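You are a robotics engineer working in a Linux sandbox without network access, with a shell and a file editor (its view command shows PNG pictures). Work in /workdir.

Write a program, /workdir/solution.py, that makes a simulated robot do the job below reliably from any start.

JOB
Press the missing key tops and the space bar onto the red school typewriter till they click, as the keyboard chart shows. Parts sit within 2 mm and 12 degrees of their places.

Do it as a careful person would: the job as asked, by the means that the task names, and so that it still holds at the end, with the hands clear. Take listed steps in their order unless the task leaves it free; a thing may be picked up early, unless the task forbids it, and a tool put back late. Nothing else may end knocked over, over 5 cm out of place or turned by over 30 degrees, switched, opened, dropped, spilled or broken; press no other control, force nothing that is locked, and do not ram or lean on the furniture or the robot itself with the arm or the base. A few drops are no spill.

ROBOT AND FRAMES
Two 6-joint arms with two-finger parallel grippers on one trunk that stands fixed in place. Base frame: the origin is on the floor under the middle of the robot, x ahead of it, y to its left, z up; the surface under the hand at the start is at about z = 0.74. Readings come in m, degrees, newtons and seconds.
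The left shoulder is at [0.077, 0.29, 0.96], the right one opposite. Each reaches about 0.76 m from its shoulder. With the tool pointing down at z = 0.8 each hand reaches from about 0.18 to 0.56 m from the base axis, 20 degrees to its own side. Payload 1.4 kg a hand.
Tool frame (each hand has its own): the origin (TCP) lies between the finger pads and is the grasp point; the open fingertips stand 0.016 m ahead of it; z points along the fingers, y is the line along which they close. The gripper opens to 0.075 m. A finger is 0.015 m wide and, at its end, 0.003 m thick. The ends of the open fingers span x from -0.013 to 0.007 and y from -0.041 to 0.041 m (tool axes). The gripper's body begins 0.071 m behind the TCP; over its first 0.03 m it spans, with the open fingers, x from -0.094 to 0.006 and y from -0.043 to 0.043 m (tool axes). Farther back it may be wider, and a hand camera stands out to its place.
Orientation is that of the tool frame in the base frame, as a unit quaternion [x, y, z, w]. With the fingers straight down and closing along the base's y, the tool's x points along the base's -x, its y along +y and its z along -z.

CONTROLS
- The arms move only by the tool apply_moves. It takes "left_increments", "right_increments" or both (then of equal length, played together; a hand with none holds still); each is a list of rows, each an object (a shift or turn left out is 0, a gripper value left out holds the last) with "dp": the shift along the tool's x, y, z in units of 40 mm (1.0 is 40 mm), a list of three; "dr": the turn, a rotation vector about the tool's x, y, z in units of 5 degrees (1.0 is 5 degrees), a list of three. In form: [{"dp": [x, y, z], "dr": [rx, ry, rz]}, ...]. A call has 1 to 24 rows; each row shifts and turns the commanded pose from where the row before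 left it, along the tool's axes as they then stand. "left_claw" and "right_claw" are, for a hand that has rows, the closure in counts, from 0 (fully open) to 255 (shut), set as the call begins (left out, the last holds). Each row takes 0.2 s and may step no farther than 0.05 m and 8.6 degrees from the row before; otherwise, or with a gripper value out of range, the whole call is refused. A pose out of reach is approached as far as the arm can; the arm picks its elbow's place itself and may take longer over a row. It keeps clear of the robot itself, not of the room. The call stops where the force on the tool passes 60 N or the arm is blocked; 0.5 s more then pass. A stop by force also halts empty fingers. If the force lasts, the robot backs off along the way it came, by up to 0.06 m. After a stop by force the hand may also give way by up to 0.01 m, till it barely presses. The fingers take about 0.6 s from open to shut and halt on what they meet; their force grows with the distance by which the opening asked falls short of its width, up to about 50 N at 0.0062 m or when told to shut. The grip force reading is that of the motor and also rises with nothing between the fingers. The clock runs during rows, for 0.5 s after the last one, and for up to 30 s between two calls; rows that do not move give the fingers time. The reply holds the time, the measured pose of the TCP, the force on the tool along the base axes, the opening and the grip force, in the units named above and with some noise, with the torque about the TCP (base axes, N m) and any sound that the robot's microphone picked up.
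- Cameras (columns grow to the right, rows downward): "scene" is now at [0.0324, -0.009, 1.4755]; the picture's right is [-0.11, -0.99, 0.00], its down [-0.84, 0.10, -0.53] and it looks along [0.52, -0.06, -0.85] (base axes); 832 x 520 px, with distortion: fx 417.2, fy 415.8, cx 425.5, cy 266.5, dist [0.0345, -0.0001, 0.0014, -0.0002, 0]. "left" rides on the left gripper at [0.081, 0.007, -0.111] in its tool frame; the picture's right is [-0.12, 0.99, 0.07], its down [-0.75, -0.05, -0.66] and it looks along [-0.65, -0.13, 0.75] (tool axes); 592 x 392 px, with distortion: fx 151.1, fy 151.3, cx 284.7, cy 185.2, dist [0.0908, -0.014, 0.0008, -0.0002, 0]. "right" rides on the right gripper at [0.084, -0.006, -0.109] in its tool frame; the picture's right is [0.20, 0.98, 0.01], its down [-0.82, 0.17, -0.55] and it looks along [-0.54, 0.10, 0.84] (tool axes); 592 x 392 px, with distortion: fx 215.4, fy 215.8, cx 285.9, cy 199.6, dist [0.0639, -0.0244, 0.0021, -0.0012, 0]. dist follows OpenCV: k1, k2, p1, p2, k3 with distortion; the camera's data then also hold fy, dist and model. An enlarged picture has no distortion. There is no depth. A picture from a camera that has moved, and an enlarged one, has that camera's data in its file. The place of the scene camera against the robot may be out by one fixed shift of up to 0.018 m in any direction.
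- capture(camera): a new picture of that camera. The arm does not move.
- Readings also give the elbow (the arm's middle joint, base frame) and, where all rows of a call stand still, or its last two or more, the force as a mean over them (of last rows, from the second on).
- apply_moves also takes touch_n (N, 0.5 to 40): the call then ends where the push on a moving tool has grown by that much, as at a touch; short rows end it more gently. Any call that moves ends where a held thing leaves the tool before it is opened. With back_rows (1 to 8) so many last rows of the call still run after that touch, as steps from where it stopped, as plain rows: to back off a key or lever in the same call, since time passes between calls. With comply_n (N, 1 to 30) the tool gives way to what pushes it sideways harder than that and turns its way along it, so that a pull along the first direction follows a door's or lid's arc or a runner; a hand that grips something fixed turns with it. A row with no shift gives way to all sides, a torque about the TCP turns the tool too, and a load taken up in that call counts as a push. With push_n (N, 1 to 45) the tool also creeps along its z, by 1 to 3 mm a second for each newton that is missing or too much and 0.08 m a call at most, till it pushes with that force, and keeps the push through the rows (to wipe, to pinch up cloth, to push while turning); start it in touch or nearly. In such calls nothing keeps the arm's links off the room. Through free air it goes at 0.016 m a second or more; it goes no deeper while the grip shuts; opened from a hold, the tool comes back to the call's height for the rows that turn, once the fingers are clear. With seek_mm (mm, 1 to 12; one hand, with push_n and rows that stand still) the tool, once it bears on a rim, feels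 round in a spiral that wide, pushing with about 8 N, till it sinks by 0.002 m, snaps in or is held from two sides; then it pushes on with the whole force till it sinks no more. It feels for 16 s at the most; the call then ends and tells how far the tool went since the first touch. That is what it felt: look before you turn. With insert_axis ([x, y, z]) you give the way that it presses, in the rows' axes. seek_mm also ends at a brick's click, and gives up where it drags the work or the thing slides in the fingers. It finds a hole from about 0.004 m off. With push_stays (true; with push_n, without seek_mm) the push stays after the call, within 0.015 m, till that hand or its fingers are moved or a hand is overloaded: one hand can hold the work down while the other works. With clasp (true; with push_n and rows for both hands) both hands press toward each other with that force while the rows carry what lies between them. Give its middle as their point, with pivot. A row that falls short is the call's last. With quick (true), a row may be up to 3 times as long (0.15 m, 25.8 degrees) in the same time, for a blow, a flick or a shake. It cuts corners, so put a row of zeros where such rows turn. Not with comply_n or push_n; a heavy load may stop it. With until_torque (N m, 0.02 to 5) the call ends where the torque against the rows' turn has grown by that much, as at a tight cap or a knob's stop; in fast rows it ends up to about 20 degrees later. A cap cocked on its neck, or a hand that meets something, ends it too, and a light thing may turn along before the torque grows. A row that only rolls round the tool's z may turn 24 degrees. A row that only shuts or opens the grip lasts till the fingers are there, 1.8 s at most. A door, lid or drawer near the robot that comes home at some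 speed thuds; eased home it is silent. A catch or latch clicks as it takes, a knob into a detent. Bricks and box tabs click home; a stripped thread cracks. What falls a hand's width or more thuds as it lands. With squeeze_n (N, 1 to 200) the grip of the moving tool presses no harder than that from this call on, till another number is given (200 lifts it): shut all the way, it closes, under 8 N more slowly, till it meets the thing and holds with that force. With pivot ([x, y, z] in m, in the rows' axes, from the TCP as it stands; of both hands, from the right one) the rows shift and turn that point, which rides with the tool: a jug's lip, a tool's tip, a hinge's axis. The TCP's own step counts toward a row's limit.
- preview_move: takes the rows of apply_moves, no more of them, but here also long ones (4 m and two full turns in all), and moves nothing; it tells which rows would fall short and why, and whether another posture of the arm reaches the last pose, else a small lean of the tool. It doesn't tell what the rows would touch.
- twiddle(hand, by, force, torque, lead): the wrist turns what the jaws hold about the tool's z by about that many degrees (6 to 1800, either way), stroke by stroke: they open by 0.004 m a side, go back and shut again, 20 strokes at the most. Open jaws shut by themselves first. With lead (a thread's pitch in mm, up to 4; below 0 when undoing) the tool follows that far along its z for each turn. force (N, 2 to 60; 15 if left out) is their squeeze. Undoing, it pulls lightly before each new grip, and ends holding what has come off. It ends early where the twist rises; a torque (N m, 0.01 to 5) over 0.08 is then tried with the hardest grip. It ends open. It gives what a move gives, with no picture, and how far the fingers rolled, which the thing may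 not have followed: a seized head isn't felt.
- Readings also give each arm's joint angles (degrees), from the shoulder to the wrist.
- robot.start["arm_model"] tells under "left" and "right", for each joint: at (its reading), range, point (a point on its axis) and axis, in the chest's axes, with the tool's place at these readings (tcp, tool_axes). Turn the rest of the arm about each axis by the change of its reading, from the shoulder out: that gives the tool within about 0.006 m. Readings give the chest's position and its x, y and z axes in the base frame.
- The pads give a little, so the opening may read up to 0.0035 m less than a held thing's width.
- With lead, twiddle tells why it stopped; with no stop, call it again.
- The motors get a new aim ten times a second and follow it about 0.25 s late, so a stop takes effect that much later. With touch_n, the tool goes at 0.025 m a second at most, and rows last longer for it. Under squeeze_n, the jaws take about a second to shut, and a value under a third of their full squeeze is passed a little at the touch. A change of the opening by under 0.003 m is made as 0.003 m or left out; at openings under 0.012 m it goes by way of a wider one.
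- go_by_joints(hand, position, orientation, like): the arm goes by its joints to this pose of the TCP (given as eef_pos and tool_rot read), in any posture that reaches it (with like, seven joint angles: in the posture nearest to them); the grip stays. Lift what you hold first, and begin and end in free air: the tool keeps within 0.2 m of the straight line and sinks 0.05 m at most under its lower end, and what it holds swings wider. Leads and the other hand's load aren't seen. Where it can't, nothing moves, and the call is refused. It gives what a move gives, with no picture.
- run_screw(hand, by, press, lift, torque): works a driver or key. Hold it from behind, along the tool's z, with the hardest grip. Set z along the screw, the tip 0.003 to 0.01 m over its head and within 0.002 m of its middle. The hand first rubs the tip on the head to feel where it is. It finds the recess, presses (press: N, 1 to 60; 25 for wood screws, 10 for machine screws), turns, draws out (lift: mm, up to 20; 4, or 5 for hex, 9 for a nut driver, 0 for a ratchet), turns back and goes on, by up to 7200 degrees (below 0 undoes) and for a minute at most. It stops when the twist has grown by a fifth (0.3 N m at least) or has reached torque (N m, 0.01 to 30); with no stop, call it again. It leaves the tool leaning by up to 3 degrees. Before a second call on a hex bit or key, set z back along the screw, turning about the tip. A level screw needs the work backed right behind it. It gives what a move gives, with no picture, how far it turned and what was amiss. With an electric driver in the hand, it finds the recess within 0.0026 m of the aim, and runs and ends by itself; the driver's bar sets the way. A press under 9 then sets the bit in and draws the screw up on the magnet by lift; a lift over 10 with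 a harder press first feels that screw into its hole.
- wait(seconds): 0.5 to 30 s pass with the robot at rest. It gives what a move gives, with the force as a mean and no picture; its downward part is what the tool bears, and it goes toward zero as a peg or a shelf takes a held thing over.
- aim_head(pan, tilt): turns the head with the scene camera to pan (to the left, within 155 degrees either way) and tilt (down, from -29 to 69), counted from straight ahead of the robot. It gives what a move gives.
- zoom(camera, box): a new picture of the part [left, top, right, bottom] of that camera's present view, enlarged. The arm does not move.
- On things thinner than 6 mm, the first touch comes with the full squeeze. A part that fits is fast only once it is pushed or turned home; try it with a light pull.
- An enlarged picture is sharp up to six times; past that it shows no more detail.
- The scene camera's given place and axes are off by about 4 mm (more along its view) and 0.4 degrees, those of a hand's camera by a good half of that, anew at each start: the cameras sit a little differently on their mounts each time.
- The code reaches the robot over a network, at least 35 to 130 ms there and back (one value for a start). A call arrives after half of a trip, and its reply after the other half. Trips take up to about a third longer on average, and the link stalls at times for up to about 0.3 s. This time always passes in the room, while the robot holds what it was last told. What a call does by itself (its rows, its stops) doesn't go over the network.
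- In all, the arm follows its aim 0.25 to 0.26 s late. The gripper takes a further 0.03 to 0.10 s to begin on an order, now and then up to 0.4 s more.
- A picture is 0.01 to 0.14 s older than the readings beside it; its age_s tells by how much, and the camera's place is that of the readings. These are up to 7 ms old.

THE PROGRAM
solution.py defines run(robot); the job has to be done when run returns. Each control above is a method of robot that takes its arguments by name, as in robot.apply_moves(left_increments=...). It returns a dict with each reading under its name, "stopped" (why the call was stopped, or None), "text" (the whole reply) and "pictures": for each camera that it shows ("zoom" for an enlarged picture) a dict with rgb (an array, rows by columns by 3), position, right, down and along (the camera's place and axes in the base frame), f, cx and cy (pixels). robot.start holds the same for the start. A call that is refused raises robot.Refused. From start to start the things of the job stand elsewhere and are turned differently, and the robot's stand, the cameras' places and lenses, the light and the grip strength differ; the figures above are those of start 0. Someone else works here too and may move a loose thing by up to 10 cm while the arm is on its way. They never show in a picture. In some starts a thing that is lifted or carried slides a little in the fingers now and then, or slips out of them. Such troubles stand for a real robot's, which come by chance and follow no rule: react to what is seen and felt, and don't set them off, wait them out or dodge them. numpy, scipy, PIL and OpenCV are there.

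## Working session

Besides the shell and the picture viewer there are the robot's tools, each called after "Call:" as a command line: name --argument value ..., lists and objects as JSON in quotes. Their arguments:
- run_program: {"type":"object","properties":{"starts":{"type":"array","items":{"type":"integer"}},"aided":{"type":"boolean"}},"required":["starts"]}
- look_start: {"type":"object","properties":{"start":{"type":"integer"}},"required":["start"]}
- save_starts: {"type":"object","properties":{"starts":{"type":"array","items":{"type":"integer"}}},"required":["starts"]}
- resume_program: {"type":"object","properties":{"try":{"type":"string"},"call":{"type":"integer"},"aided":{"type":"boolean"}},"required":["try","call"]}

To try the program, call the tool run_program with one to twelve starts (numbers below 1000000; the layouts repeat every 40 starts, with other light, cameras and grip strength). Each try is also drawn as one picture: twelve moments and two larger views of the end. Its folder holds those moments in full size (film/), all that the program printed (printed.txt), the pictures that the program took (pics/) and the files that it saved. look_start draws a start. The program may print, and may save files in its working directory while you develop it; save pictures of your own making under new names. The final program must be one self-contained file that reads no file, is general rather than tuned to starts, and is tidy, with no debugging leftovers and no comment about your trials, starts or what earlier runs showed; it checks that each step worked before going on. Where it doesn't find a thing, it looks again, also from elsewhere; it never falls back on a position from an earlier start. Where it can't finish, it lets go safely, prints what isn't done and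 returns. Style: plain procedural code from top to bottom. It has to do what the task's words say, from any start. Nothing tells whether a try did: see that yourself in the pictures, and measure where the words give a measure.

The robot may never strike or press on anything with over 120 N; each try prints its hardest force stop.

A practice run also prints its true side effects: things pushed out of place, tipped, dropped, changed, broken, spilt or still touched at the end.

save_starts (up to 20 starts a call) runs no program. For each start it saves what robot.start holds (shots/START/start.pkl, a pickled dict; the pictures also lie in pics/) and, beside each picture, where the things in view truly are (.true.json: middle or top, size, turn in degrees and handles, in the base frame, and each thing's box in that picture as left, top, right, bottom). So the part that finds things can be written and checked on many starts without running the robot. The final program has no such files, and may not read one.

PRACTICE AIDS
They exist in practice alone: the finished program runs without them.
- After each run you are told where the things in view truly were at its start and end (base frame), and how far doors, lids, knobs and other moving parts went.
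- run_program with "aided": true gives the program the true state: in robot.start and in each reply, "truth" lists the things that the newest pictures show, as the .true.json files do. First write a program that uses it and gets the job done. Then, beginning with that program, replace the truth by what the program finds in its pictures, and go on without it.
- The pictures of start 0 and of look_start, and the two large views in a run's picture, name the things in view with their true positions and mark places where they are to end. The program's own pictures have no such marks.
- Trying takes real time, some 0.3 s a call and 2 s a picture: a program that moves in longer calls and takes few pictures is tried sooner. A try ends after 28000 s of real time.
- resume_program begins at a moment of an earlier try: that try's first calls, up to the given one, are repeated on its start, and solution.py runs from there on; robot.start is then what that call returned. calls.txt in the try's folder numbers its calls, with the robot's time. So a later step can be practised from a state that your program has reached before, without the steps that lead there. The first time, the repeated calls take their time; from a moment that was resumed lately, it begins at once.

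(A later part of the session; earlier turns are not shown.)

```bash
cd /workdir; cat dev/p9.py dev/p7.py
```

```text
# ---------------------------------------------------------------- the job

def begin(robot):
    """A part is on a thing, at a place in its frame; or in a hand; or on nothing, near a place in the base frame."""
    parts = [SimpleNamespace(name=name, rank=rank, size=PART_SIZES.get(name, KEY_SIZE), tint=chroma(colour_of(name)),
                             seat=seat, on=None, place=None, hand=None, askew=False, clicked=False, pressed=False,
                             tries=0, searches=0, failed=[], trouble="it was not found")
             for rank, (name, seat) in enumerate(places_in(MISSING_ROWS))]
    job = SimpleNamespace(robot=robot, now=robot.start, parts=parts, keyboard=None, racks=[], size=0.97,
                          mounts={}, ratios={}, working=None, sounds=[])
    job.log = open("log.txt", "w"); job.dump = open("dump.pkl", "wb"); job.shots = 0  #D
    for hand in HANDS:
        picture = robot.start["pictures"][hand]
        eye = shift(*1000 * np.array(picture["position"]))
        axes = np.transpose([picture["right"], picture["down"], picture["along"]])
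        eye[:3, :3] = Rotation.from_matrix(axes).as_matrix()
        job.mounts[hand] = inv(tool_pose(job, hand)) @ eye
    return job


def attempt(job, step, *arguments):
    """Run a step. If it doesn't work out, raise the hands off the work and return what went wrong."""
    try:
        step(job, *arguments)
        return None
    except (Setback, job.robot.Refused) as setback:
        note(job, "SETBACK", setback)  #D
        for hand in HANDS:
            if tool_pose(job, hand)[2, 3] < 870:
                with suppress(Setback):
                    move(job, hand, shift(z=35) @ tool_pose(job, hand), 5)
        return str(setback)


DROPS = {2: 0.3, 5: 0.4, 6: 0.15, 11: 0.9, 14: 0.7, 16: 0.3, 18: 0.6} if 1 else {}  #D
def drop(job, hold, part, grip, share):  #D
    way = plan_way(job, hold.hand, tool_pose(job, hold.hand), above(job, hold.hand, *hold.target, grip, 30), 12)  #D
    way = [pose for a, b in zip(way, way[1:]) if not np.allclose(a, b) for pose in line(a, b, 45)]  #D
    follow(job, hold.hand, way[:max(1, int(share * len(way)))])  #D
    part.on, part.place = None, tool_pose(job, hold.hand)  #D
    play(job, hold.hand, [{}] * 4, 30)  #D
    raise Setback("practice drop")  #D
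def advance(job, part, plan=None):
    """Carry a part as planned, or else on toward its seat, or press it home if it is there."""
    if part.on in list(HANDS) and (part.name not in GLYPHS or part.tries > 18):
        let_go(job, part)
        return
    if part.on in [None, *HANDS]:
        recover(job, part)
        return
    if part.name == "space bar" and plan_slide(job):
        slide_rack(job, *plan_slide(job))
        return
    source = part.on, part.place
    hold = plan or (plan_press(job, part) if at_seat(job, part) else plan_carry(job, part))
    note(job, "PRESS" if at_seat(job, part) else "PART", part.name, hold.hand, hold.room, yaw_of(hold.grip) - 90, np.degrees(np.arcsin(-hold.grip[2, 0])), hold.target[1][:2, 3], time.process_time())  #D
    if hold.room < 3 and part.on is not job.keyboard and job.parts[0].pressed and norm(part.on.slid) > 15:
        slide_rack(job, part.on, -part.on.slid)
    if hold.room < 3:
        raise Setback("it is out of reach")
    make_room(job, hold.hand)
    part.hand = hold.hand
    part.failed.append((hold.hand, hold.grip))
    if hold.hand not in job.keyboard.seen:
        overlook(job, hold.hand, job.keyboard)
    elif at_seat(job, part):
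        press_home(job, hold.hand, part, hold.grip)
    elif hold.target[0] is job.keyboard and any(other is not part for other in parts_near(job, hold.target[1], 5)):
        raise Setback("its stem is taken")
    else:
        grip = pick(job, hold.hand, part, hold.grip)
        if not job.keyboard.slid.any() and abs(job.keyboard.level[1, 3]) < 300 and DROPS.get(part.rank) and hold.target[0] is job.keyboard: drop(job, hold, part, grip, DROPS.pop(part.rank))  #D
        if DROPS and part.rank == 0 and not job.keyboard.slid.any() and -77 < yaw_of(job.keyboard.level) < -60: raise Setback("practice stuck")  #D
        for target in [hold.target] * 2 + [source] * 2:
            if part.on == hold.hand and not part.askew:
                part.trouble = attempt(job, set_down, hold.hand, part, grip, *target) or part.trouble
        if part.on is not hold.target[0]:
            return
    part.failed.pop()


def errand(job, part):
    """A carry that a key needs before its turn, or None.

    It leaves its peg if that is wanted as a handle. It changes racks, by way of a stem, if no stem to change hands on
    will be left at its turn.
    """
    if part.name not in GLYPHS or part.on is None or at_seat(job, part):
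        return None
    slide = plan_slide(job)
    pegs = bare_pegs(job, [rack for rack in job.racks if not slide or rack is not slide[0]])
    handle = slide and part.on is slide[0] and np.allclose(part.place[:3, 3], max(PEGS, key=lambda peg: lead_of(peg, *slide)))
    if part.on is job.keyboard:
        plan = carry_via(job, part, (part.on, part.place), pegs)
    elif any(not at_seat(job, other) for other in parts_on(job, job.keyboard)):
        return None
    elif handle or plan_carry(job, part).room < 10 and any(direct_carry(job, part, peg).room > 14 for peg in pegs):
        stems = lone_stems(job, [other for other in job.parts[-9:] if other is not part])
        plan = carry_via(job, part, (part.on, part.place), stems)
    else:
        return None
    return plan if plan.room > 9 else None


def fit_parts(job):
    """Fill each row from the right: between two fitted keys the fingers would have no room to let go."""
    while True:
        if sum(part.pressed for part in job.parts) >= LIMIT: break  #D
        left = [part for part in job.parts if part.place is not None and not part.pressed]
        held = [part for part in left if part.on in list(HANDS)]
        fallen = [part for part in left if part.on is None and part.name in GLYPHS and part.tries < 14]
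        waiting = [part for part in left if part.on is not None and part.tries < 18]
        if held and held[0].tries > 21 or not held + fallen + waiting:
            return
        part, plan = (held + fallen + waiting)[0], None
        if not held + fallen and part.on is not job.keyboard:
            errands = ((other, errand(job, other)) for other in waiting[1:])
            part, plan = next((entry for entry in errands if entry[1]), (part, None))
        part.tries += 1
        part.trouble = attempt(job, advance, part, plan) or part.trouble


def run(robot):
    cv2.setNumThreads(1)
    job = begin(robot)
    for _ in range(3):
        trouble = attempt(job, survey) or attempt(job, calibrate_both)
        if not trouble:
            break
    if not trouble:
        slide_typewriter(job)
        fit_parts(job)
        for rack, _ in product(job.racks, range(3)):
            if norm(rack.slid) > 35:
                attempt(job, slide_rack, rack, -0.87 * rack.slid)
    for hand in HANDS:
        attempt(job, park, hand)
    for part in job.parts:
        if not part.pressed:
            if LIMIT < 19: print(trouble); break  #D
            print(f"Not fitted: {part.name} ({trouble or part.trouble})")
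# ---------------------------------------------------------------- getting back a key that fell

def fixtures(job, thing):
    """What stands on a thing, as boxes in its frame: (colour, middle, half size)."""
    tops = [(part.name, part.place[:3, 3], part.size) for part in parts_on(job, thing)]
    if thing is job.keyboard:
        tops += [(name, place[:3, 3], KEY_SIZE if colour_of(name) != IVORY else PART_SIZES["SHIFT"])
                 for name, place in places_in(FITTED_ROWS + PLAIN_ROWS)]
        others = [(part.seat[:3, 3] + (0, 0, PEG_TOP), (3, 6, 12)) for part in job.parts[1:]] + HOUSING
    else:
        tops.append(("label", (0, LABEL_Y, LABEL_Z), (70, 14, 1)))
        others = [(np.add(peg, (0, 0, PEG_TOP)), (8, 8, 12)) for peg in PEGS]
        others.append(((0, (BOARD_FRONT + thing.back) / 2, BOARD_TOP - 3), (2 * BOARD_SIDE, thing.back - BOARD_FRONT, 5)))
    boxes = [(colour_of(name), top, size) for name, top, size in tops] + [(None, *box) for box in others]
    return [(colour, np.subtract(top, (0, 0, size[2] / 2)), np.divide(size, 2)) for colour, top, size in boxes]


def stray_colour(job, hand, part, view, depth):
    """A picture of where there is a key-sized patch of a key's colour that no other key accounts for."""
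    likeness = np.exp(-(norm(chroma(cv2.GaussianBlur(view.rgb, (0, 0), 1)) - part.tint, axis=2)
                        / (0.02 + 0.3 * norm(part.tint))) ** 2)
    for thing in [job.keyboard] + job.racks:
        matrix = view.matrix @ frame_of(job, thing, hand)
        for colour, middle, half in fixtures(job, thing):
            if colour == colour_of(part.name) and apply(matrix, middle + CUBE * half)[:, 2].min() > 30:
                cv2.fillConvexPoly(likeness, cv2.convexHull(np.int32(project(matrix, middle + CUBE * (half + 1)))), 0)
    near, around = (cv2.GaussianBlur(likeness, (0, 0), spread * view.focal / depth) for spread in (3.5, 10))
    return np.maximum(near - around, 0)


def hover(job, hand, thing, point, stances, width=0):
    """Go slowly to the first of some stances over a point that leaves the arm room, or else to the roomiest."""
    room = np.minimum(ease(job, hand, thing, shift(*point), stances, 0), 18)
    if room.max() < -5:
        raise Setback("it fell out of reach")
    travel(job, hand, above(job, hand, thing, shift(*point), stances[room.argmax()], 0), width, 18)


def seek(job, hand, part, aim, distance, extent):
    """Look for a key from three sides, round the point aim. Returns the nearest thing, and the key's middle in its frame."""
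    things = sorted([job.keyboard] + job.racks, key=lambda thing: norm(apply(thing.level, thing.middle) - aim))
    thing, seen = things[0], []
    aim = apply(inv(frame_of(job, thing, hand)), aim)
    bearing = bearing_of(apply(thing.level, aim) - shoulder_of(hand)) - yaw_of(thing.level)
    for swing in (-35, 0, 35):
        hover(job, hand, thing, aim, attitude(bearing + swing, np.arange(0, 60, 5)) @ shift(0, 0, -distance))
        for other in things[:2]:
            look(job, hand, other, zoom=0.75)
        pose = frame_of(job, thing, hand)
        view = snap(job, hand, apply(pose, aim), 190 / (extent + 30))
        seen.append((view.matrix @ pose, stray_colour(job, hand, part, view, apply(view.matrix @ pose, aim)[2])))
    floor = 0 if thing is job.keyboard else BOARD_BOTTOM
    for span, step in ((extent, 3), (4, 0.5)):
        offsets = np.arange(-span, span + step, step)
        heights = [z for z in aim[2] + offsets if floor + 2 < z < floor + 120]
        points = np.stack(np.meshgrid(aim[0] + offsets, aim[1] + offsets, heights), axis=-1).reshape(len(offsets), -1, 3)
        scores = np.cbrt(np.prod([cv2.remap(layer, np.float32(project(matrix, points)), None, cv2.INTER_LINEAR) + 0.01
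                                  for matrix, layer in seen], axis=0))
        on_typewriter = depth_in((-130, 145, -146, 140), apply(inv(job.keyboard.level) @ thing.level, points)) > 0
        on_chart = depth_in(CHART_ROOM, apply(inv(bench_of(job)) @ thing.level, points)) > 0
        scores *= on_typewriter | (points[..., 2] < floor + 28) & ~on_chart
        aim = points.reshape(-1, 3)[scores.argmax()]
    note(job, " seek #%d" % job.shots, scores.max().item(), aim, apply(thing.level @ scaled(job.size), aim), *[(t["centre"], t["yaw"], t["tilt"]) for t in job.truth or [] if " %s key" % part.name.lower() in " " + t["name"]])  #D
    if scores.max() < 0.15:
        raise Setback("it fell and was not found")
    if scores.max() > 0.36:
        part.place, part.searches = frame_of(job, thing, hand) @ shift(*aim), 0
    return thing, aim


def freedom(job, hand, part, thing, middle, grips):
    """How well each grip suits a loose key: by the arm's reach, by what stands round the key, and by what has failed."""
    fingers = carried(grips, FINGER_POINTS) + middle
    gaps = np.min([(abs(fingers - centre) - half).max(axis=2) for _, centre, half in fixtures(job, thing)], axis=(0, 2))
    room = ease(job, hand, thing, shift(*middle), grips)
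    return room + 19 * np.minimum(room, 8) + 8 * np.minimum(gaps, 4) + 20 * np.minimum(gaps, 1) - 2 * distrust(part, hand, grips)


def freest_pinch(job, hand, part, thing, middle):
    """The best way to pinch a key however it lies."""
    grips = np.array([grip_pose(quarter, lean, 3.5, -5) for quarter in range(0, 360, 15) for lean in range(5, 46, 10)])
    return grips[np.argmax(freedom(job, hand, part, thing, middle, grips) + 20 * grips[:, 2, 0])]


def pinch(job, hand, part, thing, middle, grip):
    part.failed.append((hand, grip))
    hover(job, hand, thing, middle, [shift(z=30) @ grip], 20)
    descend(job, hand, thing, shift(*middle), grip, (20, 12, 4, 0))
    play(job, hand, [{}] * 6, 0, squeeze_n=6)
    snap(job, hand, tool_pose(job, hand)[:3, 3], 4); note(job, " pinched #%d" % job.shots, opening(job, hand), deviation(job, hand, thing, shift(*middle), grip)[:3, 3], job.now[hand + "_force"])  #D
    if not 8 < opening(job, hand) < 19:
        play(job, hand, [{}] * 4, 20)
        raise Setback("it fell and could not be picked up")
    part.on = hand
    part.failed.pop()
    lift(job, hand, thing, 30, 5, width=0, squeeze_n=12)


def lay_down(job, hand, part, rack, middle, grip):
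    approach(job, hand, rack, shift(*middle), grip, 35)
    descend(job, hand, rack, shift(*middle), grip, (15, 4, 0))
    part.on, part.place = None, frame_of(job, rack, hand) @ shift(*middle)
    play(job, hand, [{}] * 4, opening(job, hand) + 7)
    lift(job, hand, rack, 30, 4)


def let_go(job, part):
    """Give up a part that a hand still holds, and leave it on the nearest rack."""
    hand, middle = part.on, np.array([23.8, 20.8, BOARD_TOP + 7.5])
    rack = min(job.racks, key=lambda rack: norm(rack.level[:3, 3] - shoulder_of(hand)))
    grip = freest_pinch(job, hand, part, rack, middle)
    hover(job, hand, rack, middle, [shift(z=45) @ grip])
    descend(job, hand, rack, shift(*middle), grip, range(28, -1, -4))
    part.on, part.place = None, None
    play(job, hand, [{}] * 4, opening(job, hand) + 7)
    lift(job, hand, rack, 30, 4)


def fit_lie(part, sights, middle):
    """How well, and in what pose, a key on a rack's board fits some sights of it, by its letter and its socket."""
    faces = [(part.name, shift(z=5)), ("socket", turn(y=180) @ shift(z=5))]
    rests = [turn(x=angle) for angle in (0, 90, 180, -90)] + [turn(y=angle) for angle in (90, -90)]
    lies = [shift(*middle[:2], BOARD_TOP + abs(rest[2, :3]) @ part.size / 2) @ turn(z=yaw) @ rest
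            for rest in rests for yaw in range(0, 360, 10)]
    for radius in (9, 3, 3):
        results = []
        for lie in lies:
            merit, drift = 1e-6, np.zeros(3)
            for (view, pose), (glyph, face) in product(sights, faces):
                ray = unit(apply(inv(pose @ lie @ face), view.eye))
                if ray[2] > 0.3:
                    score, offset = match_glyph(view, pose @ lie @ face, glyph, radius)
                    offset, ray = np.array([offset, ray]) @ (lie @ face)[:3, :3].T
                    weight = max(score - 0.6, 0) ** 3
                    merit, drift = merit + weight, drift + weight * (offset - ray * offset[2] / ray[2])
            results.append((merit, shift(*drift / merit) @ lie))
        merit, best = max(results, key=lambda result: result[0])
        lies = [best @ turn(*yaw * best[2, :3]) for yaw in range(-12, 13, 2)]
    return merit, best


def find_lie(job, hand, keys, rack, middle):
    """Which of some keys lies on a rack's board, and in what pose, as it shows from three sides."""
    bearing = bearing_of(apply(rack.level, middle) - shoulder_of(hand)) - yaw_of(rack.level)
    sights = []
    for swing in (-55, 0, 55):
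        stances = attitude(bearing + swing * np.array([1, 1, 0.6, 0.3]), (22, 35, 35, 40)) @ shift(0, 0, -50)
        hover(job, hand, rack, middle, stances)
        look(job, hand, rack, middle)
        sights.append((snap(job, hand, apply(frame_of(job, rack, hand), middle), 6), frame_of(job, rack, hand)))
    merit, lie, key = max(((*fit_lie(key, sights, middle), key) for key in keys), key=lambda fit: fit[0])
    note(job, " lie #%d" % job.shots, np.cbrt(merit) + 0.6, lie[:3, 3] - middle, lie[:3, 2], yaw_of(rack.level @ lie), *[(t["yaw"], t["tilt"]) for t in job.truth or [] if " %s key" % key.name.lower() in " " + t["name"]], key.name)  #D
    if merit < 0.15 ** 3:
        raise Setback("it fell, and how it lies could not be made out")
    return key, lie


def plan_tipping(job, hand, part, rack, lie, cell):
    """How to take a lying key, and how to put it down in a cell, so that it lands aright or is next easiest to right."""
    edge = lie[:3, abs(lie[2, :3]).argmin()]
    takes, puts = (attitude(*np.meshgrid(headings, (-26, -18, 0, 20, 36, 44))).reshape(-1, 4, 4) @ shift(-2.5, 0, -14)
                   for headings in (bearing_of(edge) + np.arange(0, 360, 90), np.arange(0, 360, 15)))
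    free = np.add.outer(freedom(job, hand, part, rack, lie[:3, 3], takes), freedom(job, hand, part, rack, cell, puts))
    lies = puts @ inv(takes)[:, None] @ lie
    tilt = np.degrees(np.arccos(lies[..., 2, 2].clip(-1, 1)))
    away = unit(cell - apply(inv(rack.level), shoulder_of(hand)))
    cost = np.where(tilt < 35, 1.5 * tilt + abs(bearing_of(lies[..., :3, 0])) / 2,
                    200 + abs(tilt - 90) + 40 * lies[..., :3, 2] @ (away + 0.7 * lie[:3, 2]))
    take, put = np.unravel_index((cost - free / 2).argmin(), cost.shape)
    note(job, " tip", tilt[take, put], bearing_of(lies[take, put, :3, 0]), free[take, put], *[(round(yaw_of(g)), round(np.degrees(np.arcsin(-g[2, 0])))) for g in (takes[take], puts[put])])  #D
    return takes[take], puts[put]


def recover(job, part):
    """Bring a key that fell, or sits askew in the fingers, to a rack's board, and tip it there till it is upright.

    It may turn out to be another key of that colour. Then this one is still missing.
    """
    twins = [other for other in job.parts[1:] if other is not part and other.on is not job.keyboard
             and colour_of(other.name) == colour_of(part.name)]
    lost_at = part.place
    note(job, "FETCH", part.name, part.place[:3, 3])  #D
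    hand = part.on or max(HANDS, key=lambda hand: 120 * (hand == part.hand) - norm(part.place[:3, 3] - shoulder_of(hand)))
    make_room(job, hand)
    if part.on is None:
        part.searches += 1
        astray = apply(turn(z=100 * part.searches), (110 * (part.searches % 5 != 1), 0, 0))
        thing, middle = seek(job, hand, part, np.append(part.place[:2, 3], 760) + astray, 170, 130)
        thing, middle = seek(job, hand, part, apply(frame_of(job, thing, hand), middle), 75, 24)
        pinch(job, hand, part, thing, middle, freest_pinch(job, hand, part, thing, middle))
    cells = [(rack, np.array([x, y, BOARD_TOP + 7.5])) for rack in job.racks for x in (-23.8, 23.8) for y in (-20.8, 20.8)]
    rack, cell = max(cells, key=lambda cell: -abs(norm(apply(cell[0].level, cell[1]) - shoulder_of(hand)) - 380) / 2
                     - 25 * sum(norm(other.place[:2, 3] - cell[1][:2]) < 40 for other in parts_on(job, cell[0])))
    lay_down(job, hand, part, rack, cell, freest_pinch(job, hand, part, rack, cell))
    for leeway in [20] * 5 + [180] * 4:
        key, lie = find_lie(job, hand, [part] + twins, rack, cell)
        if lie[2, 2] > 0.9 and abs(yaw_of(lie)) <= leeway:
            part.place = lost_at
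            key.on, key.place, key.failed = rack, lie @ shift(z=5), []
            return
        take, put = plan_tipping(job, hand, part, rack, lie, cell)
        pinch(job, hand, part, rack, lie[:3, 3], take)
        lay_down(job, hand, part, rack, cell, put)
    raise Setback("it fell and could not be set upright")
```

```bash
cd /workdir; cat dev/p3.py dev/p4.py
```

```text
# ---------------------------------------------------------------- finding the things

def note(job, *words):  #D
    job.log.write("%6.1f %s\n" % (job.now["clock"], " ".join(str(np.round(w, 2)) if isinstance(w, (float, np.ndarray)) else str(w) for w in words))); job.log.flush()  #D
def snap(job, hand, point, sharpness):
    """An enlarged picture of a point, with so many pixels to the millimetre there."""
    lens = job.robot.start["pictures"][hand]
    eye = tool_pose(job, hand) @ job.mounts[hand]
    x, y, depth = apply(inv(eye), point)
    depth = max(depth, 40)
    whole = np.array(lens["rgb"].shape[1::-1])
    half = whole / 2 / np.clip(sharpness * depth / lens["f"], 1.1, 6)
    middle = np.clip(np.array([x, y]) / depth * lens["f"] + [lens["cx"], lens["cy"]], half, whole - half)
    box = np.round([*(middle - half), *(middle + half)]).astype(int).tolist()
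    reply = job.robot.zoom(camera=hand, box=box)
    job.sounds.append(str(reply.get("heard") or ""))
    job.shots += 1; job.truth = reply.get("truth"); pickle.dump(dict(n=job.shots, hand=hand, eye=eye, tool=tool_pose(job, hand), size=job.size, truth=job.truth), job.dump); job.dump.flush()  #D
    reply.get("heard") and note(job, "  ! heard", reply["heard"])  #D
    return make_view(reply["pictures"]["zoom"], eye)


def frame_of(job, thing, hand):
    """The pose of a thing, scaled to its size. Each arm reads its own pose a little off, so each has its own."""
    return thing.seen.get(hand, thing.level) @ scaled(job.size)


def remember(thing, hand, pose):
    pose = rigid(pose)
    if hand in thing.seen and norm(pose[:3, 3] - thing.seen[hand][:3, 3]) > 25:
        thing.seen.clear()
    thing.seen[hand] = pose
    thing.level = shift(*apply(pose, thing.middle)) @ turn(z=yaw_of(pose)) @ shift(*-thing.middle)


def parts_on(job, thing):
    return [part for part in job.parts if part.on is thing]


def locate_thing(job, view, thing, pose, centre, searches):
    parts = parts_on(job, thing)
    marks = thing.marks + [(part.name, part.place) for part in parts if part.name in GLYPHS]
    hidden = thing.unread or any(part.name == "space bar" for part in parts)
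    for radii in searches:
        found = locate(view, pose, marks, centre, radii, thing.back, hidden)
        if found is not None:
            return found
    return None


def look(job, hand, thing, centre=None, radii=FAR, zoom=1.0):
    """Measure a thing's pose anew, most exactly at the point centre of it. Returns the view, or None."""
    centre = thing.middle if centre is None else centre
    pose = frame_of(job, thing, hand)
    view = snap(job, hand, apply(pose, 0.6 * centre + 0.4 * thing.middle), zoom * thing.sharpness)
    pose = locate_thing(job, view, thing, pose, centre, (NEAR, FAR) if radii is NEAR else (FAR, WIDE))
    pickle.dump(dict(n=job.shots, prior=frame_of(job, thing, hand), pose=pose, centre=centre, back=thing.back, parts=[(p.name, p.place) for p in parts_on(job, thing)]), job.dump)  #D
    job.info = ("#%d" % job.shots, locate.info, None if pose is None else (apply(inv(frame_of(job, thing, hand)) @ pose, centre) - centre).round(1).tolist())  #D
    if pose is None:
        note(job, "  LOST", *job.info)  #D
        return None
    remember(thing, hand, pose)
    return view


def new_thing(**traits):
    return SimpleNamespace(seen={}, level=None, slid=np.zeros(3), failed=[], **traits)


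def new_keyboard():
    return new_thing(spot=spot_keyboard, marks=places_in(FITTED_ROWS), middle=np.array([5.0, -65.0, 57.0]),
                     back=None, unread=False, sharpness=3.0)


def new_rack():
    return new_thing(spot=spot_rack, marks=label_marks(), middle=np.array([0.0, -10.0, -8.0]),
                     back=BOARD_BACKS[0], unread=True, sharpness=2.1)


def recognise(job, hand, view, aim, thing):
    """Search a view round the point aim for a thing, and confirm it by a closer look."""
    pose = thing.spot(view, aim, job.size)
    note(job, "spot #%d" % job.shots, thing.spot.__name__, spot.score)  #D
    if pose is not None:
        view = snap(job, hand, apply(pose, thing.middle), 0.75 * thing.sharpness)
        pose = locate_thing(job, view, thing, pose, thing.middle, (FAR, WIDE))
    if pose is not None:
        remember(thing, hand, pose)
        note(job, "found #%d" % job.shots, locate.info, thing.level[:3, 3], yaw_of(thing.level))  #D
    return pose is not None


def overlook(job, hand, thing):
    """Look at a thing from well above, where the fingers hide nothing of it; if need be from several places."""
    middle = apply(frame_of(job, thing, hand), thing.middle)
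    bearing = bearing_of(middle - shoulder_of(hand))
    swing, lean, farther = np.mgrid[-45:46:15, 0:60:5, 0:121:20].reshape(3, -1)
    poses = shift(*middle) @ attitude(bearing + swing, lean) @ [shift(20 - 1.2 * way, 0, -200 - way) for way in farther]
    facing = np.cos(np.radians(bearing + swing - yaw_of(thing.level) - 90))
    steepness = bearing_of((inv(thing.level) @ poses @ job.mounts[hand])[:, 1:3, 3] - thing.middle[1:])
    reach = reach_margin(hand, poses)
    room = np.minimum(reach, 30) + 5 * np.minimum(reach, 10) + np.minimum(clearance(job, hand, poses), 60)
    _, down, depth = carried(inv(poses @ job.mounts[hand]), middle[None])[:, 0].T
    lens = job.robot.start["pictures"][hand]
    in_picture = np.minimum(lens["cy"] + lens["f"] * down / depth, 40)
    merit = room + 5 * facing - abs(lean - 20) / 5 - farther / 6 + 6 * np.minimum(steepness, 65) + 2 * in_picture
    make_room(job, hand)
    for _ in range(3):
        pose = poses[merit.argmax()]
        travel(job, hand, pose)
        views = (look(job, hand, thing, thing.middle + (aside, 0, 0), zoom=0.75) for aside in (0, 70, -70))
        view = next(filter(None, views), None)
        if view is None and recognise(job, hand, snap(job, hand, middle, 1.2), middle, thing):
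            view = look(job, hand, thing, zoom=0.75)
        if view:
            note(job, " overlook", hand, *job.info)  #D
            return view
        merit += np.minimum(norm((poses - pose)[:, :3, 3], axis=1), 90)
    raise Setback("lost from sight")


def read_rack(job, hand, rack, sights):
    """Read which part sits on which peg, and which way round. Glare may hide a letter in one of the sights."""
    keys = [part for part in job.parts if part.name in GLYPHS and (part.on is None or part.on is rack)]
    keys.sort(key=lambda part: HANDS[hand] * part.seat[0, 3])
    scores = np.max([[[[match_glyph(view, pose @ shift(*peg) @ turn(z=yaw), part.name, 4)[0] - yaw / 3000 - i / 1e4
                        for yaw in (0, 180)] for peg in PEGS] for i, part in enumerate(keys)]
                     for view, pose in sights], axis=0)
    for part in keys:
        part.on = None
    for i, k in zip(*linear_sum_assignment(-np.maximum(scores.max(axis=2), 0.7))):
        if scores[i, k].max() > 0.78:
            keys[i].on, keys[i].place = rack, shift(*PEGS[k]) @ turn(z=180 * scores[i, k].argmax())
        scores[i, k].max() < 0.88 and note(job, "  peg", k, keys[i].name, scores[i, k])  #D
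    rack.unread = False


def find_bar(job, hand, rack, view):
    """The rack that holds the space bar has the longer board. The bar lies where its outline is all of one colour."""
    pose = frame_of(job, rack, hand)
    edges = outline_clues(view, pose, board_corners(BOARD_BACKS[1]), view.warmth, 0.1, 1.5, 4)
    note(job, "  bar", sum(78 < clue[0][1] for clue in edges))  #D
    if sum(clue[0][1] > 78 for clue in edges) < 4:
        return
    body = np.stack(np.meshgrid(range(-58, 59, 4), range(-8, 9, 2), (0, -10)), axis=-1).reshape(1, -1, 3)
    outlines = {yaw: project(view.matrix @ pose @ shift(*BAR_PEGS) @ turn(z=yaw), body) for yaw in range(-45, 46)}
    yaw = min(outlines, key=lambda yaw: cv2.remap(view.warmth, np.float32(outlines[yaw]), None, cv2.INTER_LINEAR).std())
    note(job, "  bar yaw", yaw)  #D
    rack.back = BOARD_BACKS[1]
    job.parts[0].on, job.parts[0].place = rack, shift(*BAR_PEGS) @ turn(z=yaw * (abs(yaw) > 5))


def survey(job):
    """Look over the table from above, from more and more places, till the keyboard and both racks are found."""
    outlooks = [(320, 260, 985, -10, 2), (420, 150, 985, -25, 12), (300, 400, 985, 25, 5),
                (600, 130, 1020, -18, 40), (520, 80, 985, -25, 20), (10, 570, 985, 10, 0)]
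    for (x, y, z, heading, lean), hand in product(outlooks, HANDS):
        side = HANDS[hand]
        if job.keyboard and len(job.racks) == 2:
            return
        if job.keyboard and (x > 450 or norm(job.keyboard.level[:2, 3] - (x, side * y)) > 750):
            continue
        make_room(job, hand)
        travel(job, hand, shift(x, side * y, z) @ attitude(side * heading, lean), width=0)
        for ahead, aside in ((10, 40), (170, 50), (170, -200), (310, -170), (20, -190), (-80, 30), (0, 190), (-90, -90)):
            aim = apply(shift(x, side * y, 770) @ turn(z=side * heading), (ahead, side * aside, 0))
            wants_rack = len(job.racks) < 2 and all(norm(rack.level[:3, 3] - aim) > 320 for rack in job.racks)
            wants_keyboard = job.keyboard is None and (abs(aim[1]) < 200 or x != outlooks[0][0])
            if not (wants_rack or wants_keyboard):
                continue
            view = snap(job, hand, aim, 1.7)
            keyboard, rack = new_keyboard(), new_rack()
            if wants_keyboard and recognise(job, hand, view, aim, keyboard):
                job.keyboard = keyboard
            if wants_rack and recognise(job, hand, view, aim, rack):
                if all(norm(rack.level[:3, 3] - other.level[:3, 3]) > 140 for other in job.racks):
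                    job.racks.append(rack)
            if job.keyboard and len(job.racks) == 2:
                return
    raise Setback("the typewriter and its two racks were not all found")


def calibrate(job, hand):
    """Learn where the fingertips are as the camera sees things: sight them, then touch a rack's board with them."""
    rack = max(job.racks, key=lambda rack: HANDS[hand] * rack.level[1, 3])
    stances = [(np.array([x, y, BOARD_TOP]), grip_pose(quarter, lean, 0, 0), abs(quarter) * 0.7)
               for y, x, quarter, lean in product((15, -25), (-23.8, 23.8), (0, 30, -30), (15, 25, 8, 35))]
    lane, tips, _ = max(stances, key=lambda stance: ease(job, hand, rack, shift(*stance[0]), stance[1], 75) - stance[2])
    sights = [(overlook(job, hand, rack), frame_of(job, rack, hand))]
    find_bar(job, hand, rack, sights[0][0])
    face = shift(*FINGERTIP) @ turn(y=90) @ turn(z=-90)
    matches = []
    for height in (75, 40, 12):
        read_rack(job, hand, rack, sights)
        sights.append((approach(job, hand, rack, shift(*lane), tips, height, width=0), frame_of(job, rack, hand)))
        pose = tool_pose(job, hand) @ face
        matches.append(match_glyph(snap(job, hand, pose[:3, 3], 8), pose, "fingertips", 12))
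        note(job, "sight #%d" % job.shots, *matches[-1])  #D
    score, offset = max(matches, key=lambda match: match[0])
    if score < 0.8:
        raise Setback("the fingertips were not seen")
    ray, offset = unit(FINGERTIP - job.mounts[hand][:3, 3]), face[:3, :3] @ offset
    job.mounts[hand] = shift(*ray * (ray @ offset) - offset) @ job.mounts[hand]
    ray, lowest = apply(inv(job.mounts[hand]), FINGERTIP), np.inf
    for _ in range(6):
        push(job, hand, rack, 6)
        look_closely(job, hand, rack, shift(*lane))
        camera = inv(frame_of(job, rack, hand)) @ tool_pose(job, hand) @ job.mounts[hand]
        sunk, lowest = lowest - apply(camera, ray)[2], apply(camera, ray)[2]
        note(job, "touch", lowest - BOARD_TOP, job.now[hand + "_force"], *job.info)  #D
        if sunk < 0.7:
            break
    ratio = (camera[2, 3] - BOARD_TOP) / (camera[2, 3] - lowest)
    note(job, "ratio", "%.4f" % ratio, "gives %.4f" % (job.size / ratio))  #D
    job.mounts[hand] = job.mounts[hand] @ shift(*ray * (1 - ratio))
    move(job, hand, shift(z=60) @ tool_pose(job, hand), 20)
    return ratio


def calibrate_both(job):
    """What both cameras misjudge alike is the size of the things."""
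    for hand in HANDS:
        if hand not in job.ratios:
            job.ratios[hand] = calibrate(job, hand)
    ratio = np.mean(list(job.ratios.values()))
    job.size /= ratio
    for hand, mount in job.mounts.items():
        job.mounts[hand] = mount @ shift(*apply(inv(mount), FINGERTIP) * (1 - 1 / ratio))
    note(job, "size %.4f" % job.size)  #D


# ---------------------------------------------------------------- choosing hands and grips

def grip_pose(quarter, lean, depth=5.3, ahead=None):
    """The tool in the frame of a part that it holds by the top, across its width or, at quarter +-90, its depth."""
    ahead = np.interp(lean, (0, 25), (-5, -2)) if ahead is None else ahead
    return turn(z=90 + quarter) @ shift(ahead, 0, -depth) @ attitude(0, lean) @ shift(*-np.array(FINGERTIP))


def blindness(part, quarter):
    """The cost of a hand that points along the keyboard from its end, and so hides most of it from the camera."""
    return max(part.seat[0, 3] * np.sin(np.radians(quarter)) - 40, 0) / 4


def grips_for(part, from_stem=False, to_seat=False):
    """(cost, grip). From the front the hand has to lean, for its fingers to clear the row of keys behind.

    From the side a finger has to go between the rows. That is better only for A, which is fitted between two keys.
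    """
    hemmed = part.name == "A" and to_seat
    cost = 8 if hemmed or part.name == "space bar" else 18 + 14 * from_stem
    grips = [(cost + abs(lean - 10) / 3 + blindness(part, quarter), grip_pose(quarter, lean))
             for quarter in (90, -90) for lean in range(0, 36, 5)]
    if part.name == "space bar":
        return grips + [(cost + 18, shift(-32 * grip[1, 1]) @ grip) for cost, grip in grips]
    depth = 4.2 if hemmed else 4.5 if part.name == "SHIFT" else 5.3
    return grips + [(20 * hemmed + abs(lean - 28) * 0.8, grip_pose(0, lean, depth)) for lean in range(24, 41, 4)]


def presses_for(part):
    """(cost, pose of the shut fingers). The wrist is soft: at a lean far from 13, a press shoves the typewriter away."""
    stances = [(quarter, lean, 0.6) for quarter in (60, -60, 90, -90) for lean in range(5, 41, 4)]
    stances += [(0, lean, -1.1) for lean in range(24 if part.name in GLYPHS else 8, 41, 4)]
    return [((lean - 13) ** 2 / 12 + 12 * (quarter != 0) + abs(quarter) / 30 + blindness(part, quarter),
             grip_pose(quarter, lean, 0, ahead)) for quarter, lean, ahead in stances]


def ease(job, hand, thing, place, grips, height=30):
    """How much room the arm has to work at a place, and so high above it, with a grip or an array of them."""
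    poses = rigid(frame_of(job, thing, hand) @ place) @ grips
    gap = clearance(job, hand, poses)
    margins = [reach_margin(hand, poses), reach_margin(hand, shift(z=height) @ poses), 8 + 3 * gap]
    if thing is not job.keyboard:
        margins.append(22 + gap / 2)
    return np.minimum(np.min(margins, axis=0), 35)


def distrust(part, hand, grips):
    """The cost of being like the grips that have failed on a part."""
    return sum(18 * (norm((grips - grip)[:, :3, :3], axis=(1, 2)) < 0.4) for user, grip in part.failed if user == hand)


def best_hold(job, part, options, source, targets):
    """The hand and the grip, of (cost, grip) options, that best reach source and a target, each (thing, place)."""
    costs, grips = (np.array(column) for column in zip(*options))
    holds = []
    for hand, target in product(HANDS, targets):
        room = np.minimum(ease(job, hand, *source, grips), ease(job, hand, *target, grips))
        merit = room + 2 * np.minimum(room, 14) - costs + 3 * (hand == job.working) - distrust(part, hand, grips)
        best = (merit - 1000 * (room < 3)).argmax()
        holds.append(SimpleNamespace(room=room[best], merit=merit[best], hand=hand, grip=grips[best], target=target))
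    return max(holds, key=lambda hold: (hold.room >= 3, hold.merit))


def plan_press(job, part):
    return best_hold(job, part, presses_for(part), (job.keyboard, part.seat), [(job.keyboard, part.seat)])


def seats_of(job, part):
    return [(job.keyboard, part.seat @ turn(z=yaw)) for yaw in ((0, 180) if part.name == "space bar" else (0,))]


def at_seat(job, part):
    return part.on is job.keyboard and norm(part.place[:3, 3] - part.seat[:3, 3]) < 1


def parts_near(job, place, span):
    """The parts on the keyboard that sit on a stem, or within a span of it in its row."""
    return [part for part in parts_on(job, job.keyboard) if norm((part.place - place)[:2, 3] * (1, 3)) < span]


def direct_carry(job, part, source):
    return best_hold(job, part, grips_for(part, source[0] is job.keyboard, True), source, seats_of(job, part))


def lone_stems(job, parts):
    """The seats of these parts that are bare, with room for the fingers on both sides."""
    return [(job.keyboard, part.seat) for part in parts
            if part.name in list("ZXCVBNSDFGHJK") and not parts_near(job, part.seat, 25)]


def bare_pegs(job, racks):
    return [(rack, shift(*peg)) for rack in racks for peg in PEGS
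            if all(norm(part.place[:2, 3] - peg[:2]) > 25 for part in parts_on(job, rack))]


def carry_via(job, part, source, stops):
    """The best carry to a stop, (thing, place), from which the part can later go on to its seat."""
    plans = [SimpleNamespace(room=-np.inf, merit=-np.inf)]
    for stop in stops:
        first = best_hold(job, part, grips_for(part, source[0] is job.keyboard), source, [stop])
        second = direct_carry(job, part, stop)
        first.room, first.merit = min(first.room, second.room), min(first.merit, second.merit) - 8
        plans.append(first)
    return max(plans, key=lambda plan: plan.merit)


def plan_carry(job, part):
    """Straight to the part's seat if one hand can do that, else to a later key's stem, for the other hand to go on."""
    source = part.on, part.place
    plans = [direct_carry(job, part, source)]
    if part.name in GLYPHS and plans[0].room < (3 if part.on is job.keyboard else 12):
        plans.append(carry_via(job, part, source, lone_stems(job, job.parts[part.rank + 1:])))
    return max(plans, key=lambda plan: plan.merit)
```

```bash
cd /workdir; cat dev/p5.py; cat dev/lg.sh; cat dev/sm.py; ls runs 2>/dev/null | tail -14; ls
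```

```text
# ---------------------------------------------------------------- picking and pressing

def above(job, hand, thing, place, grip, height):
    return rigid(frame_of(job, thing, hand) @ place) @ shift(z=height) @ grip


def deviation(job, hand, thing, place, grip):
    """The pose, relative to a place, of a part held with this grip."""
    return inv(rigid(frame_of(job, thing, hand) @ place)) @ tool_pose(job, hand) @ inv(grip)


def lift(job, hand, thing, height, stride=7, **options):
    move(job, hand, shift(*height * unit(frame_of(job, thing, hand)[:3, 2])) @ tool_pose(job, hand), stride, **options)


def approach(job, hand, thing, place, grip, height, width=None):
    """Travel to a height above a place on a thing, and look at it from there."""
    if hand not in thing.seen:
        overlook(job, hand, thing)
    for _ in range(4):
        travel(job, hand, above(job, hand, thing, place, grip, height), width)
        view = look(job, hand, thing, place[:3, 3])
        view and note(job, " approach", height, *job.info)  #D
        if view is None:
            overlook(job, hand, thing)
        elif norm(deviation(job, hand, thing, place, grip)[:2, 3]) < 25:
            return view
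    raise Setback("lost from sight")


def descend(job, hand, thing, place, grip, heights):
    """Come down on a place by stages, correcting the way wherever the thing's marks are in view, till something bears."""
    for height in heights:
        look(job, hand, thing, zoom=0.75)
        move(job, hand, above(job, hand, thing, place, grip, height), 5)
        force = np.array(job.now[hand + "_force"])
        if job.now["stopped"] or force[2] > 10 or force @ tool_pose(job, hand)[:3, 2] < -15:
            note(job, " blocked at", height, job.now[hand + "_force"])  #D
            return


def look_closely(job, hand, thing, place):
    view = look(job, hand, thing, place[:3, 3], NEAR)
    if view is None:
        raise Setback("lost from sight")
    return view


def align(job, hand, thing, place, grip, height, tolerance, width=None):
    """Correct by looking till a part held with this grip would be straight above a place.

    Each correction comes in from the same side, so that the joints' friction and play stay the same.
    """
    for attempt in range(10):
        goal = above(job, hand, thing, place, grip, height)
        aside = unit(np.cross([0, 0, 1], goal[:3, 3] - shoulder_of(hand)))
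        detour = shift(*2.5 * aside + [0, 0, 5]) @ goal
        follow(job, hand, line(tool_pose(job, hand), detour, 10) + [detour] + line(detour, goal, 3), width)
        view = look_closely(job, hand, thing, place)
        off = shift(z=-height) @ deviation(job, hand, thing, place, grip)
        note(job, " align", height, off[:3, 3], turn_of(off), *job.info, "m1 a%d" % attempt)  #D
        if (abs(np.append(off[:3, 3], turn_of(off))) < np.array(tolerance) * (1 + attempt / 8)).all():
            return view
        if off[2, 3] > 2 and job.now[hand + "_force"][2] > 9:
            note(job, " blocked", job.now[hand + "_force"])  #D
            break
    raise Setback("the hand could not be brought to its place")


def width_in(job, part, grip):
    return job.size * abs(grip[:2, 1]) @ part.size[:2]


def rise_of(pose, eye, offset):
    """How far a letter stands above a pose, from the offset by which it shows there."""
    eye = apply(inv(pose), eye)
    return eye[2] * (1 - norm(eye[:2]) / norm((eye - offset)[:2]))


def inspect(job, hand, part, view):
    """How far a key stands above its place. Glare may hide its letter, so look from three sides before giving it up."""
    for aside in (0, 30, -60):
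        if aside:
            move(job, hand, shift(z=12) @ tool_pose(job, hand) @ shift(y=aside))
            view = look(job, hand, part.on, part.place[:3, 3], NEAR, zoom=0.75)
        pose = frame_of(job, part.on, hand) @ part.place
        view = view or snap(job, hand, pose[:3, 3], 3)
        score, offset = match_glyph(view, pose, part.name, 4)
        note(job, " inspect #%d" % job.shots, score, offset, rise_of(pose, view.eye, offset))  #D
        if score > 0.7:
            face = rectify(view.rgb, view.matrix @ pose @ shift(*offset) @ shift(z=-3), 10, 12, 0.5)
            part.tint = np.median(chroma(face), axis=(0, 1))
            return rise_of(pose, view.eye, offset)
    part.on, part.place = None, pose
    raise Setback("it is no longer in its place")


def pick(job, hand, part, grip):
    """Take a part, well centred so as not to jog the others. Returns the tool's pose in the part's frame."""
    thing, place, width = part.on, part.place, width_in(job, part, grip)
    between_rows = thing is job.keyboard and part.name in GLYPHS and abs(grip[1, 1]) > 0.5
    spare = 4 if between_rows else 7 if thing is job.keyboard else 11
    view = approach(job, hand, thing, place, grip, 35, width + spare)
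    if part.name in GLYPHS:
        inspect(job, hand, part, view)
    if between_rows:
        align(job, hand, thing, place, shift(y=-1) @ grip, 16, (1, 0.7, 3, 3, 3, 3))
        align(job, hand, thing, place, shift(y=-1.3) @ grip, 0.5, (0.8, 1.1, 1, 2, 2, 2))
    else:
        align(job, hand, thing, place, grip, 9, (spare / 4.4, spare / 4.4, 3, 3, 3, 3))
        align(job, hand, thing, place, grip, 0, (*0.8 - 0.45 * abs(grip[:2, 1]), 0.6, 2, 2, 2))
    play(job, hand, [{}] * 2, 0, squeeze_n=6)
    if opening(job, hand) > width + 0.7:
        play(job, hand, [{}] * 5, 0)
    if abs(opening(job, hand) - width) > 1.2 or look(job, hand, thing, place[:3, 3], NEAR) is None:
        note(job, " opening", opening(job, hand))  #D
        play(job, hand, [{}] * 4, width + spare)
        raise Setback("the fingers did not close on it")
    part.on, part.clicked, part.askew = hand, False, False
    held = inv(tool_pose(job, hand)) @ rigid(frame_of(job, thing, hand) @ place)
    note(job, " gripped", opening(job, hand), width, job.now[hand + "_grip_force"], held[:3, 3], turn_of(held @ grip), *job.info)  #D
    squared = turn(y=turn_of(held @ grip)[1]) @ inv(grip)
    squared[:3, 3] = held[:3, 3] * [1, 0, 1]
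    lift(job, hand, thing, 35, 5, width=0, squeeze_n=12 if part.name in GLYPHS else 20)
    return inv(squared)


def check_hold(job, hand, part, grip):
    """The grip, corrected by how far the part has slid up or down in the fingers, and how clearly its letter shows."""
    if part.name not in GLYPHS:
        return grip, 1
    pose = tool_pose(job, hand) @ inv(grip) @ scaled(job.size)
    view = snap(job, hand, pose[:3, 3], 8)
    pickle.dump(dict(n=job.shots, held=pose, name=part.name), job.dump)  #D
    score, offset = match_glyph(view, pose, part.name, 9)
    note(job, " held #%d" % job.shots, opening(job, hand), job.now[hand + "_grip_force"], score, offset)  #D
    if score > 0.56 and abs(offset @ grip[:3, 1]) < 1.5:
        grip = shift(z=-rise_of(pose, view.eye, offset)) @ grip
    return grip, score


def listen(job, part):
    """A snap tells that a part went home. After a pop, it and its neighbours have to be pressed again."""
    heard = " ".join(job.sounds)
    job.sounds.clear()
    if "pop" in heard:
        for other in parts_near(job, part.place, 70):
            other.clicked = other.pressed = False
    elif "snap" in heard and at_seat(job, part):
        part.clicked = True


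def release(job, hand, part, thing, place):
    """Let a part go. Fingers that are hemmed in by other keys may take it along, so shut them above it to see."""
    part.on, part.place = thing, place
    play(job, hand, [{}] * 4, opening(job, hand) + 4.5)
    note(job, " released", job.now[hand + "_force"], opening(job, hand))  #D
    lift(job, hand, thing, 22, 4)
    note(job, " lifted", opening(job, hand))  #D
    play(job, hand, [{}] * 4, 0)
    if opening(job, hand) > 9:
        part.on = hand
        raise Setback("it stayed in the fingers")
    opening(job, hand) > 1 and note(job, " shut to", opening(job, hand))  #D


def set_down(job, hand, part, grip, thing, place):
    """Lower a held part till its stem is in the socket, and let it go there.

    The camera cannot tell how the part has shifted along the line of sight, so that is where the hand feels for the stem.
    """
    tolerance = (0.7, 0.7, 1.2, 2, 2, 2) if part.name in GLYPHS else (0.7, 0.7, 1.2, 2, 0.7, 0.5)
    aim, deep = (2.2, 3.2) if part.name in GLYPHS else (0.6, 2.3)
    job.sounds.clear()
    approach(job, hand, thing, place, grip, 45)
    grip, _ = check_hold(job, hand, part, grip)
    align(job, hand, thing, place, grip, 16, (2.5, 2.5, 3, 3, 3, 3))
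    sight, clearest = unit((grip @ job.mounts[hand])[:3, 3]), 0
    for slide in (0, 0, 1.5, -1.5, 3, -3):
        align(job, hand, thing, place, shift(*slide * sight) @ grip, 8.5, tolerance)
        grip, clarity = check_hold(job, hand, part, grip)
        clearest = max(clearest, clarity)
        if clarity < 0.5 and clearest > 0.66:
            part.askew = True
            raise Setback("it has turned in the fingers")
        trial = shift(*slide * sight) @ grip
        for _ in range(2):
            move(job, hand, above(job, hand, thing, place, trial, aim), 2)
            look_closely(job, hand, thing, place)
            off = deviation(job, hand, thing, place, trial)
            note(job, " lower", slide, off[:3, 3], turn_of(off), job.now[hand + "_force"], *job.info)  #D
            if off[2, 3] < deep:
                release(job, hand, part, thing, place)
                listen(job, part)
                return
        lift(job, hand, thing, 9)
    raise Setback("its socket did not find the stem")


def push(job, hand, thing, force):
    down = -unit(frame_of(job, thing, hand)[:3, 2]) @ tool_pose(job, hand)[:3, :3]
    play(job, hand, [{}] * 8, push_n=force, insert_axis=down.tolist())


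def touch_middle(job, hand, part, tips):
    """Set the fingertips on a part's middle, for a press beside it would jam the part. Returns how high they stop."""
    drift = np.zeros(2)
    for attempt in range(4):
        align(job, hand, job.keyboard, part.seat, shift(*-drift) @ tips, 6, (1.1, 1.1, 3, 4, 4, 4))
        push(job, hand, job.keyboard, 8)
        seen = look(job, hand, job.keyboard, part.seat[:3, 3], NEAR)
        off = deviation(job, hand, job.keyboard, part.seat, tips)[:3, 3] * bool(seen)
        note(job, " touched", off, job.now[hand + "_force"], *job.info)  #D
        listen(job, part)
        if part.clicked or norm(off[:2]) < (1.5 if off[2] < 2.5 else 0.9) + attempt / 3:
            return off[2]
        drift += np.clip(0.6 * off[:2], -1, 1)
        lift(job, hand, job.keyboard, 14)
    raise Setback("the fingertips could not be set on its middle")


def press_home(job, hand, part, tips):
    """Press a part that sits on its stem with the shut fingertips, harder and harder, till it clicks."""
    keyboard, lettered = job.keyboard, part.name in GLYPHS
    view = approach(job, hand, keyboard, part.seat, tips, 22, width=0)
    if lettered:
        rise = inspect(job, hand, part, view)
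        part.clicked = rise < (0.8 if part.clicked else 0.4)
    if not part.clicked:
        height = touch_middle(job, hand, part, tips)
        height = np.clip(height, 0, rise) if lettered else height
        for force in (20, 30, 40, 45):
            if part.clicked or abs(height) > 3.5:
                break
            push(job, hand, keyboard, force)
            listen(job, part)
            note(job, " pushed", deviation(job, hand, keyboard, part.seat, tips)[:3, 3], job.now[hand + "_force"], force)  #D
        lift(job, hand, keyboard, 12 + force, 10)
        listen(job, part)
        if abs(height) > 3.5:
            part.on, part.place = (keyboard, part.seat @ shift(z=height)) if height > 0 else (None, tool_pose(job, hand))
            raise Setback("it does not sit on its stem")
        move(job, hand, above(job, hand, keyboard, part.seat, tips, 22))
        if lettered:
            rise = inspect(job, hand, part, look_closely(job, hand, keyboard, part.seat))
            part.clicked = rise < (0.8 if part.clicked else 0.4)
    note(job, " SEATED", part.name.split()[-1], part.clicked)  #D
    part.pressed = part.clicked
    if not part.pressed:
        raise Setback("it did not click")


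#!/bin/bash
awk -v a=$2 -v b=$3 '$1+0>=a && $1+0<=b' /workdir/runs/$1/log.txt | sed -E "s/ +/ /g; s/\[ /[/g; s/ \]/]/g; s/'stopped': //; s/stopped in row [0-9]+ \([a-z]+ hand\)://; s/the (left|right) tool went since the first touch/went/" | cut -c1-${4:-150}
import sys,re,glob
for run in sys.argv[1:]:
  for d in sorted(glob.glob('/workdir/runs/%s/log.txt'%run)):
    t=open(d).read();ok=0;fs=[];out=[];seq=[]
    for b in re.split(r'\n(?= *[\d.]+ (?:PART|PRESS|STROKES|FETCH))',t)[1:]:
        m=re.match(r' *([\d.]+) (PART|PRESS) (space bar|\S+) (\S)\S+ (\S+) (\S+) (\S+)',b)
        snd=re.findall(r"heard'?:? '?([a-z, ]+)",b);sb=re.findall(r'SETBACK (.*)',b);ns=re.findall(r'#(\d+)',b) or ['?']
        if not m:
            if (sb or 'FETCH' in b) and len(out)<7: out.append('  '+b.strip()[:22]+' #%s-%s '%(ns[0],ns[-1])+' '.join(re.findall(r'(?:seek|lie) #\d+ (\S+)',b))+' '+'; '.join(sb))
            continue
        low=re.findall(r'lower (\S+) \[ *(\S+) +(\S+) +(\S+?) *\]',b);pu=re.findall(r'pushed .* (\d+)\n',b+'\n');ins=re.findall(r'inspect #\d+ (\S+) .* (\S+)\n',b+'\n')
        if m[2]=='PRESS' and 'SEATED' in b: fs.append(pu[-1] if pu else '8' if 'touched' in b else '-')
        if 'gripped' in b: seq.append(m[3][:2]+('' if abs(float(m[6]))<1 else "'"))
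        if sb==['practice drop'] or not sb and 'pop' not in snd and len(low)<=2 and 'limit' not in b and all(float(i[0])>.7 for i in ins): continue
        o='  %s %s %s %s q%.0f l%.0f #%s-%s '%(m[1],m[2],m[3],m[4],float(m[6]),float(m[7]),ns[0],ns[-1])+' '.join([*re.findall(r'opening (\S+)',b)[:1],*['%s:%.1f'%(x[0],float(x[3])) for x in low],*re.findall(r'limit at \d+',b)[:1],','.join(snd),*sb,*['i%s/%s'%i for i in ins]])
        if len(out)<9 and (not out or o.split()[1:4]!=out[-1].split()[1:4]): out.append(o)
    print('==',d.split('/')[-2],*re.findall(r'\d size (\S+)\n',t),'drags',t.count(' at handle'),' '.join(seq),'|',' '.join('%sx%d'%(f,fs.count(f)) for f in sorted(set(fs))));out and print('\n'.join(out))
047_start244
047_start97
048_start205
048_start206
048_start214
048_start216
048_start217
048_start219
048_start227
048_start242
048_start257
048_start259
048_start273
048_start97
__pycache__
dev
mos.py
pics
runs
shots
show.py
solution.py
start0
tmp
```

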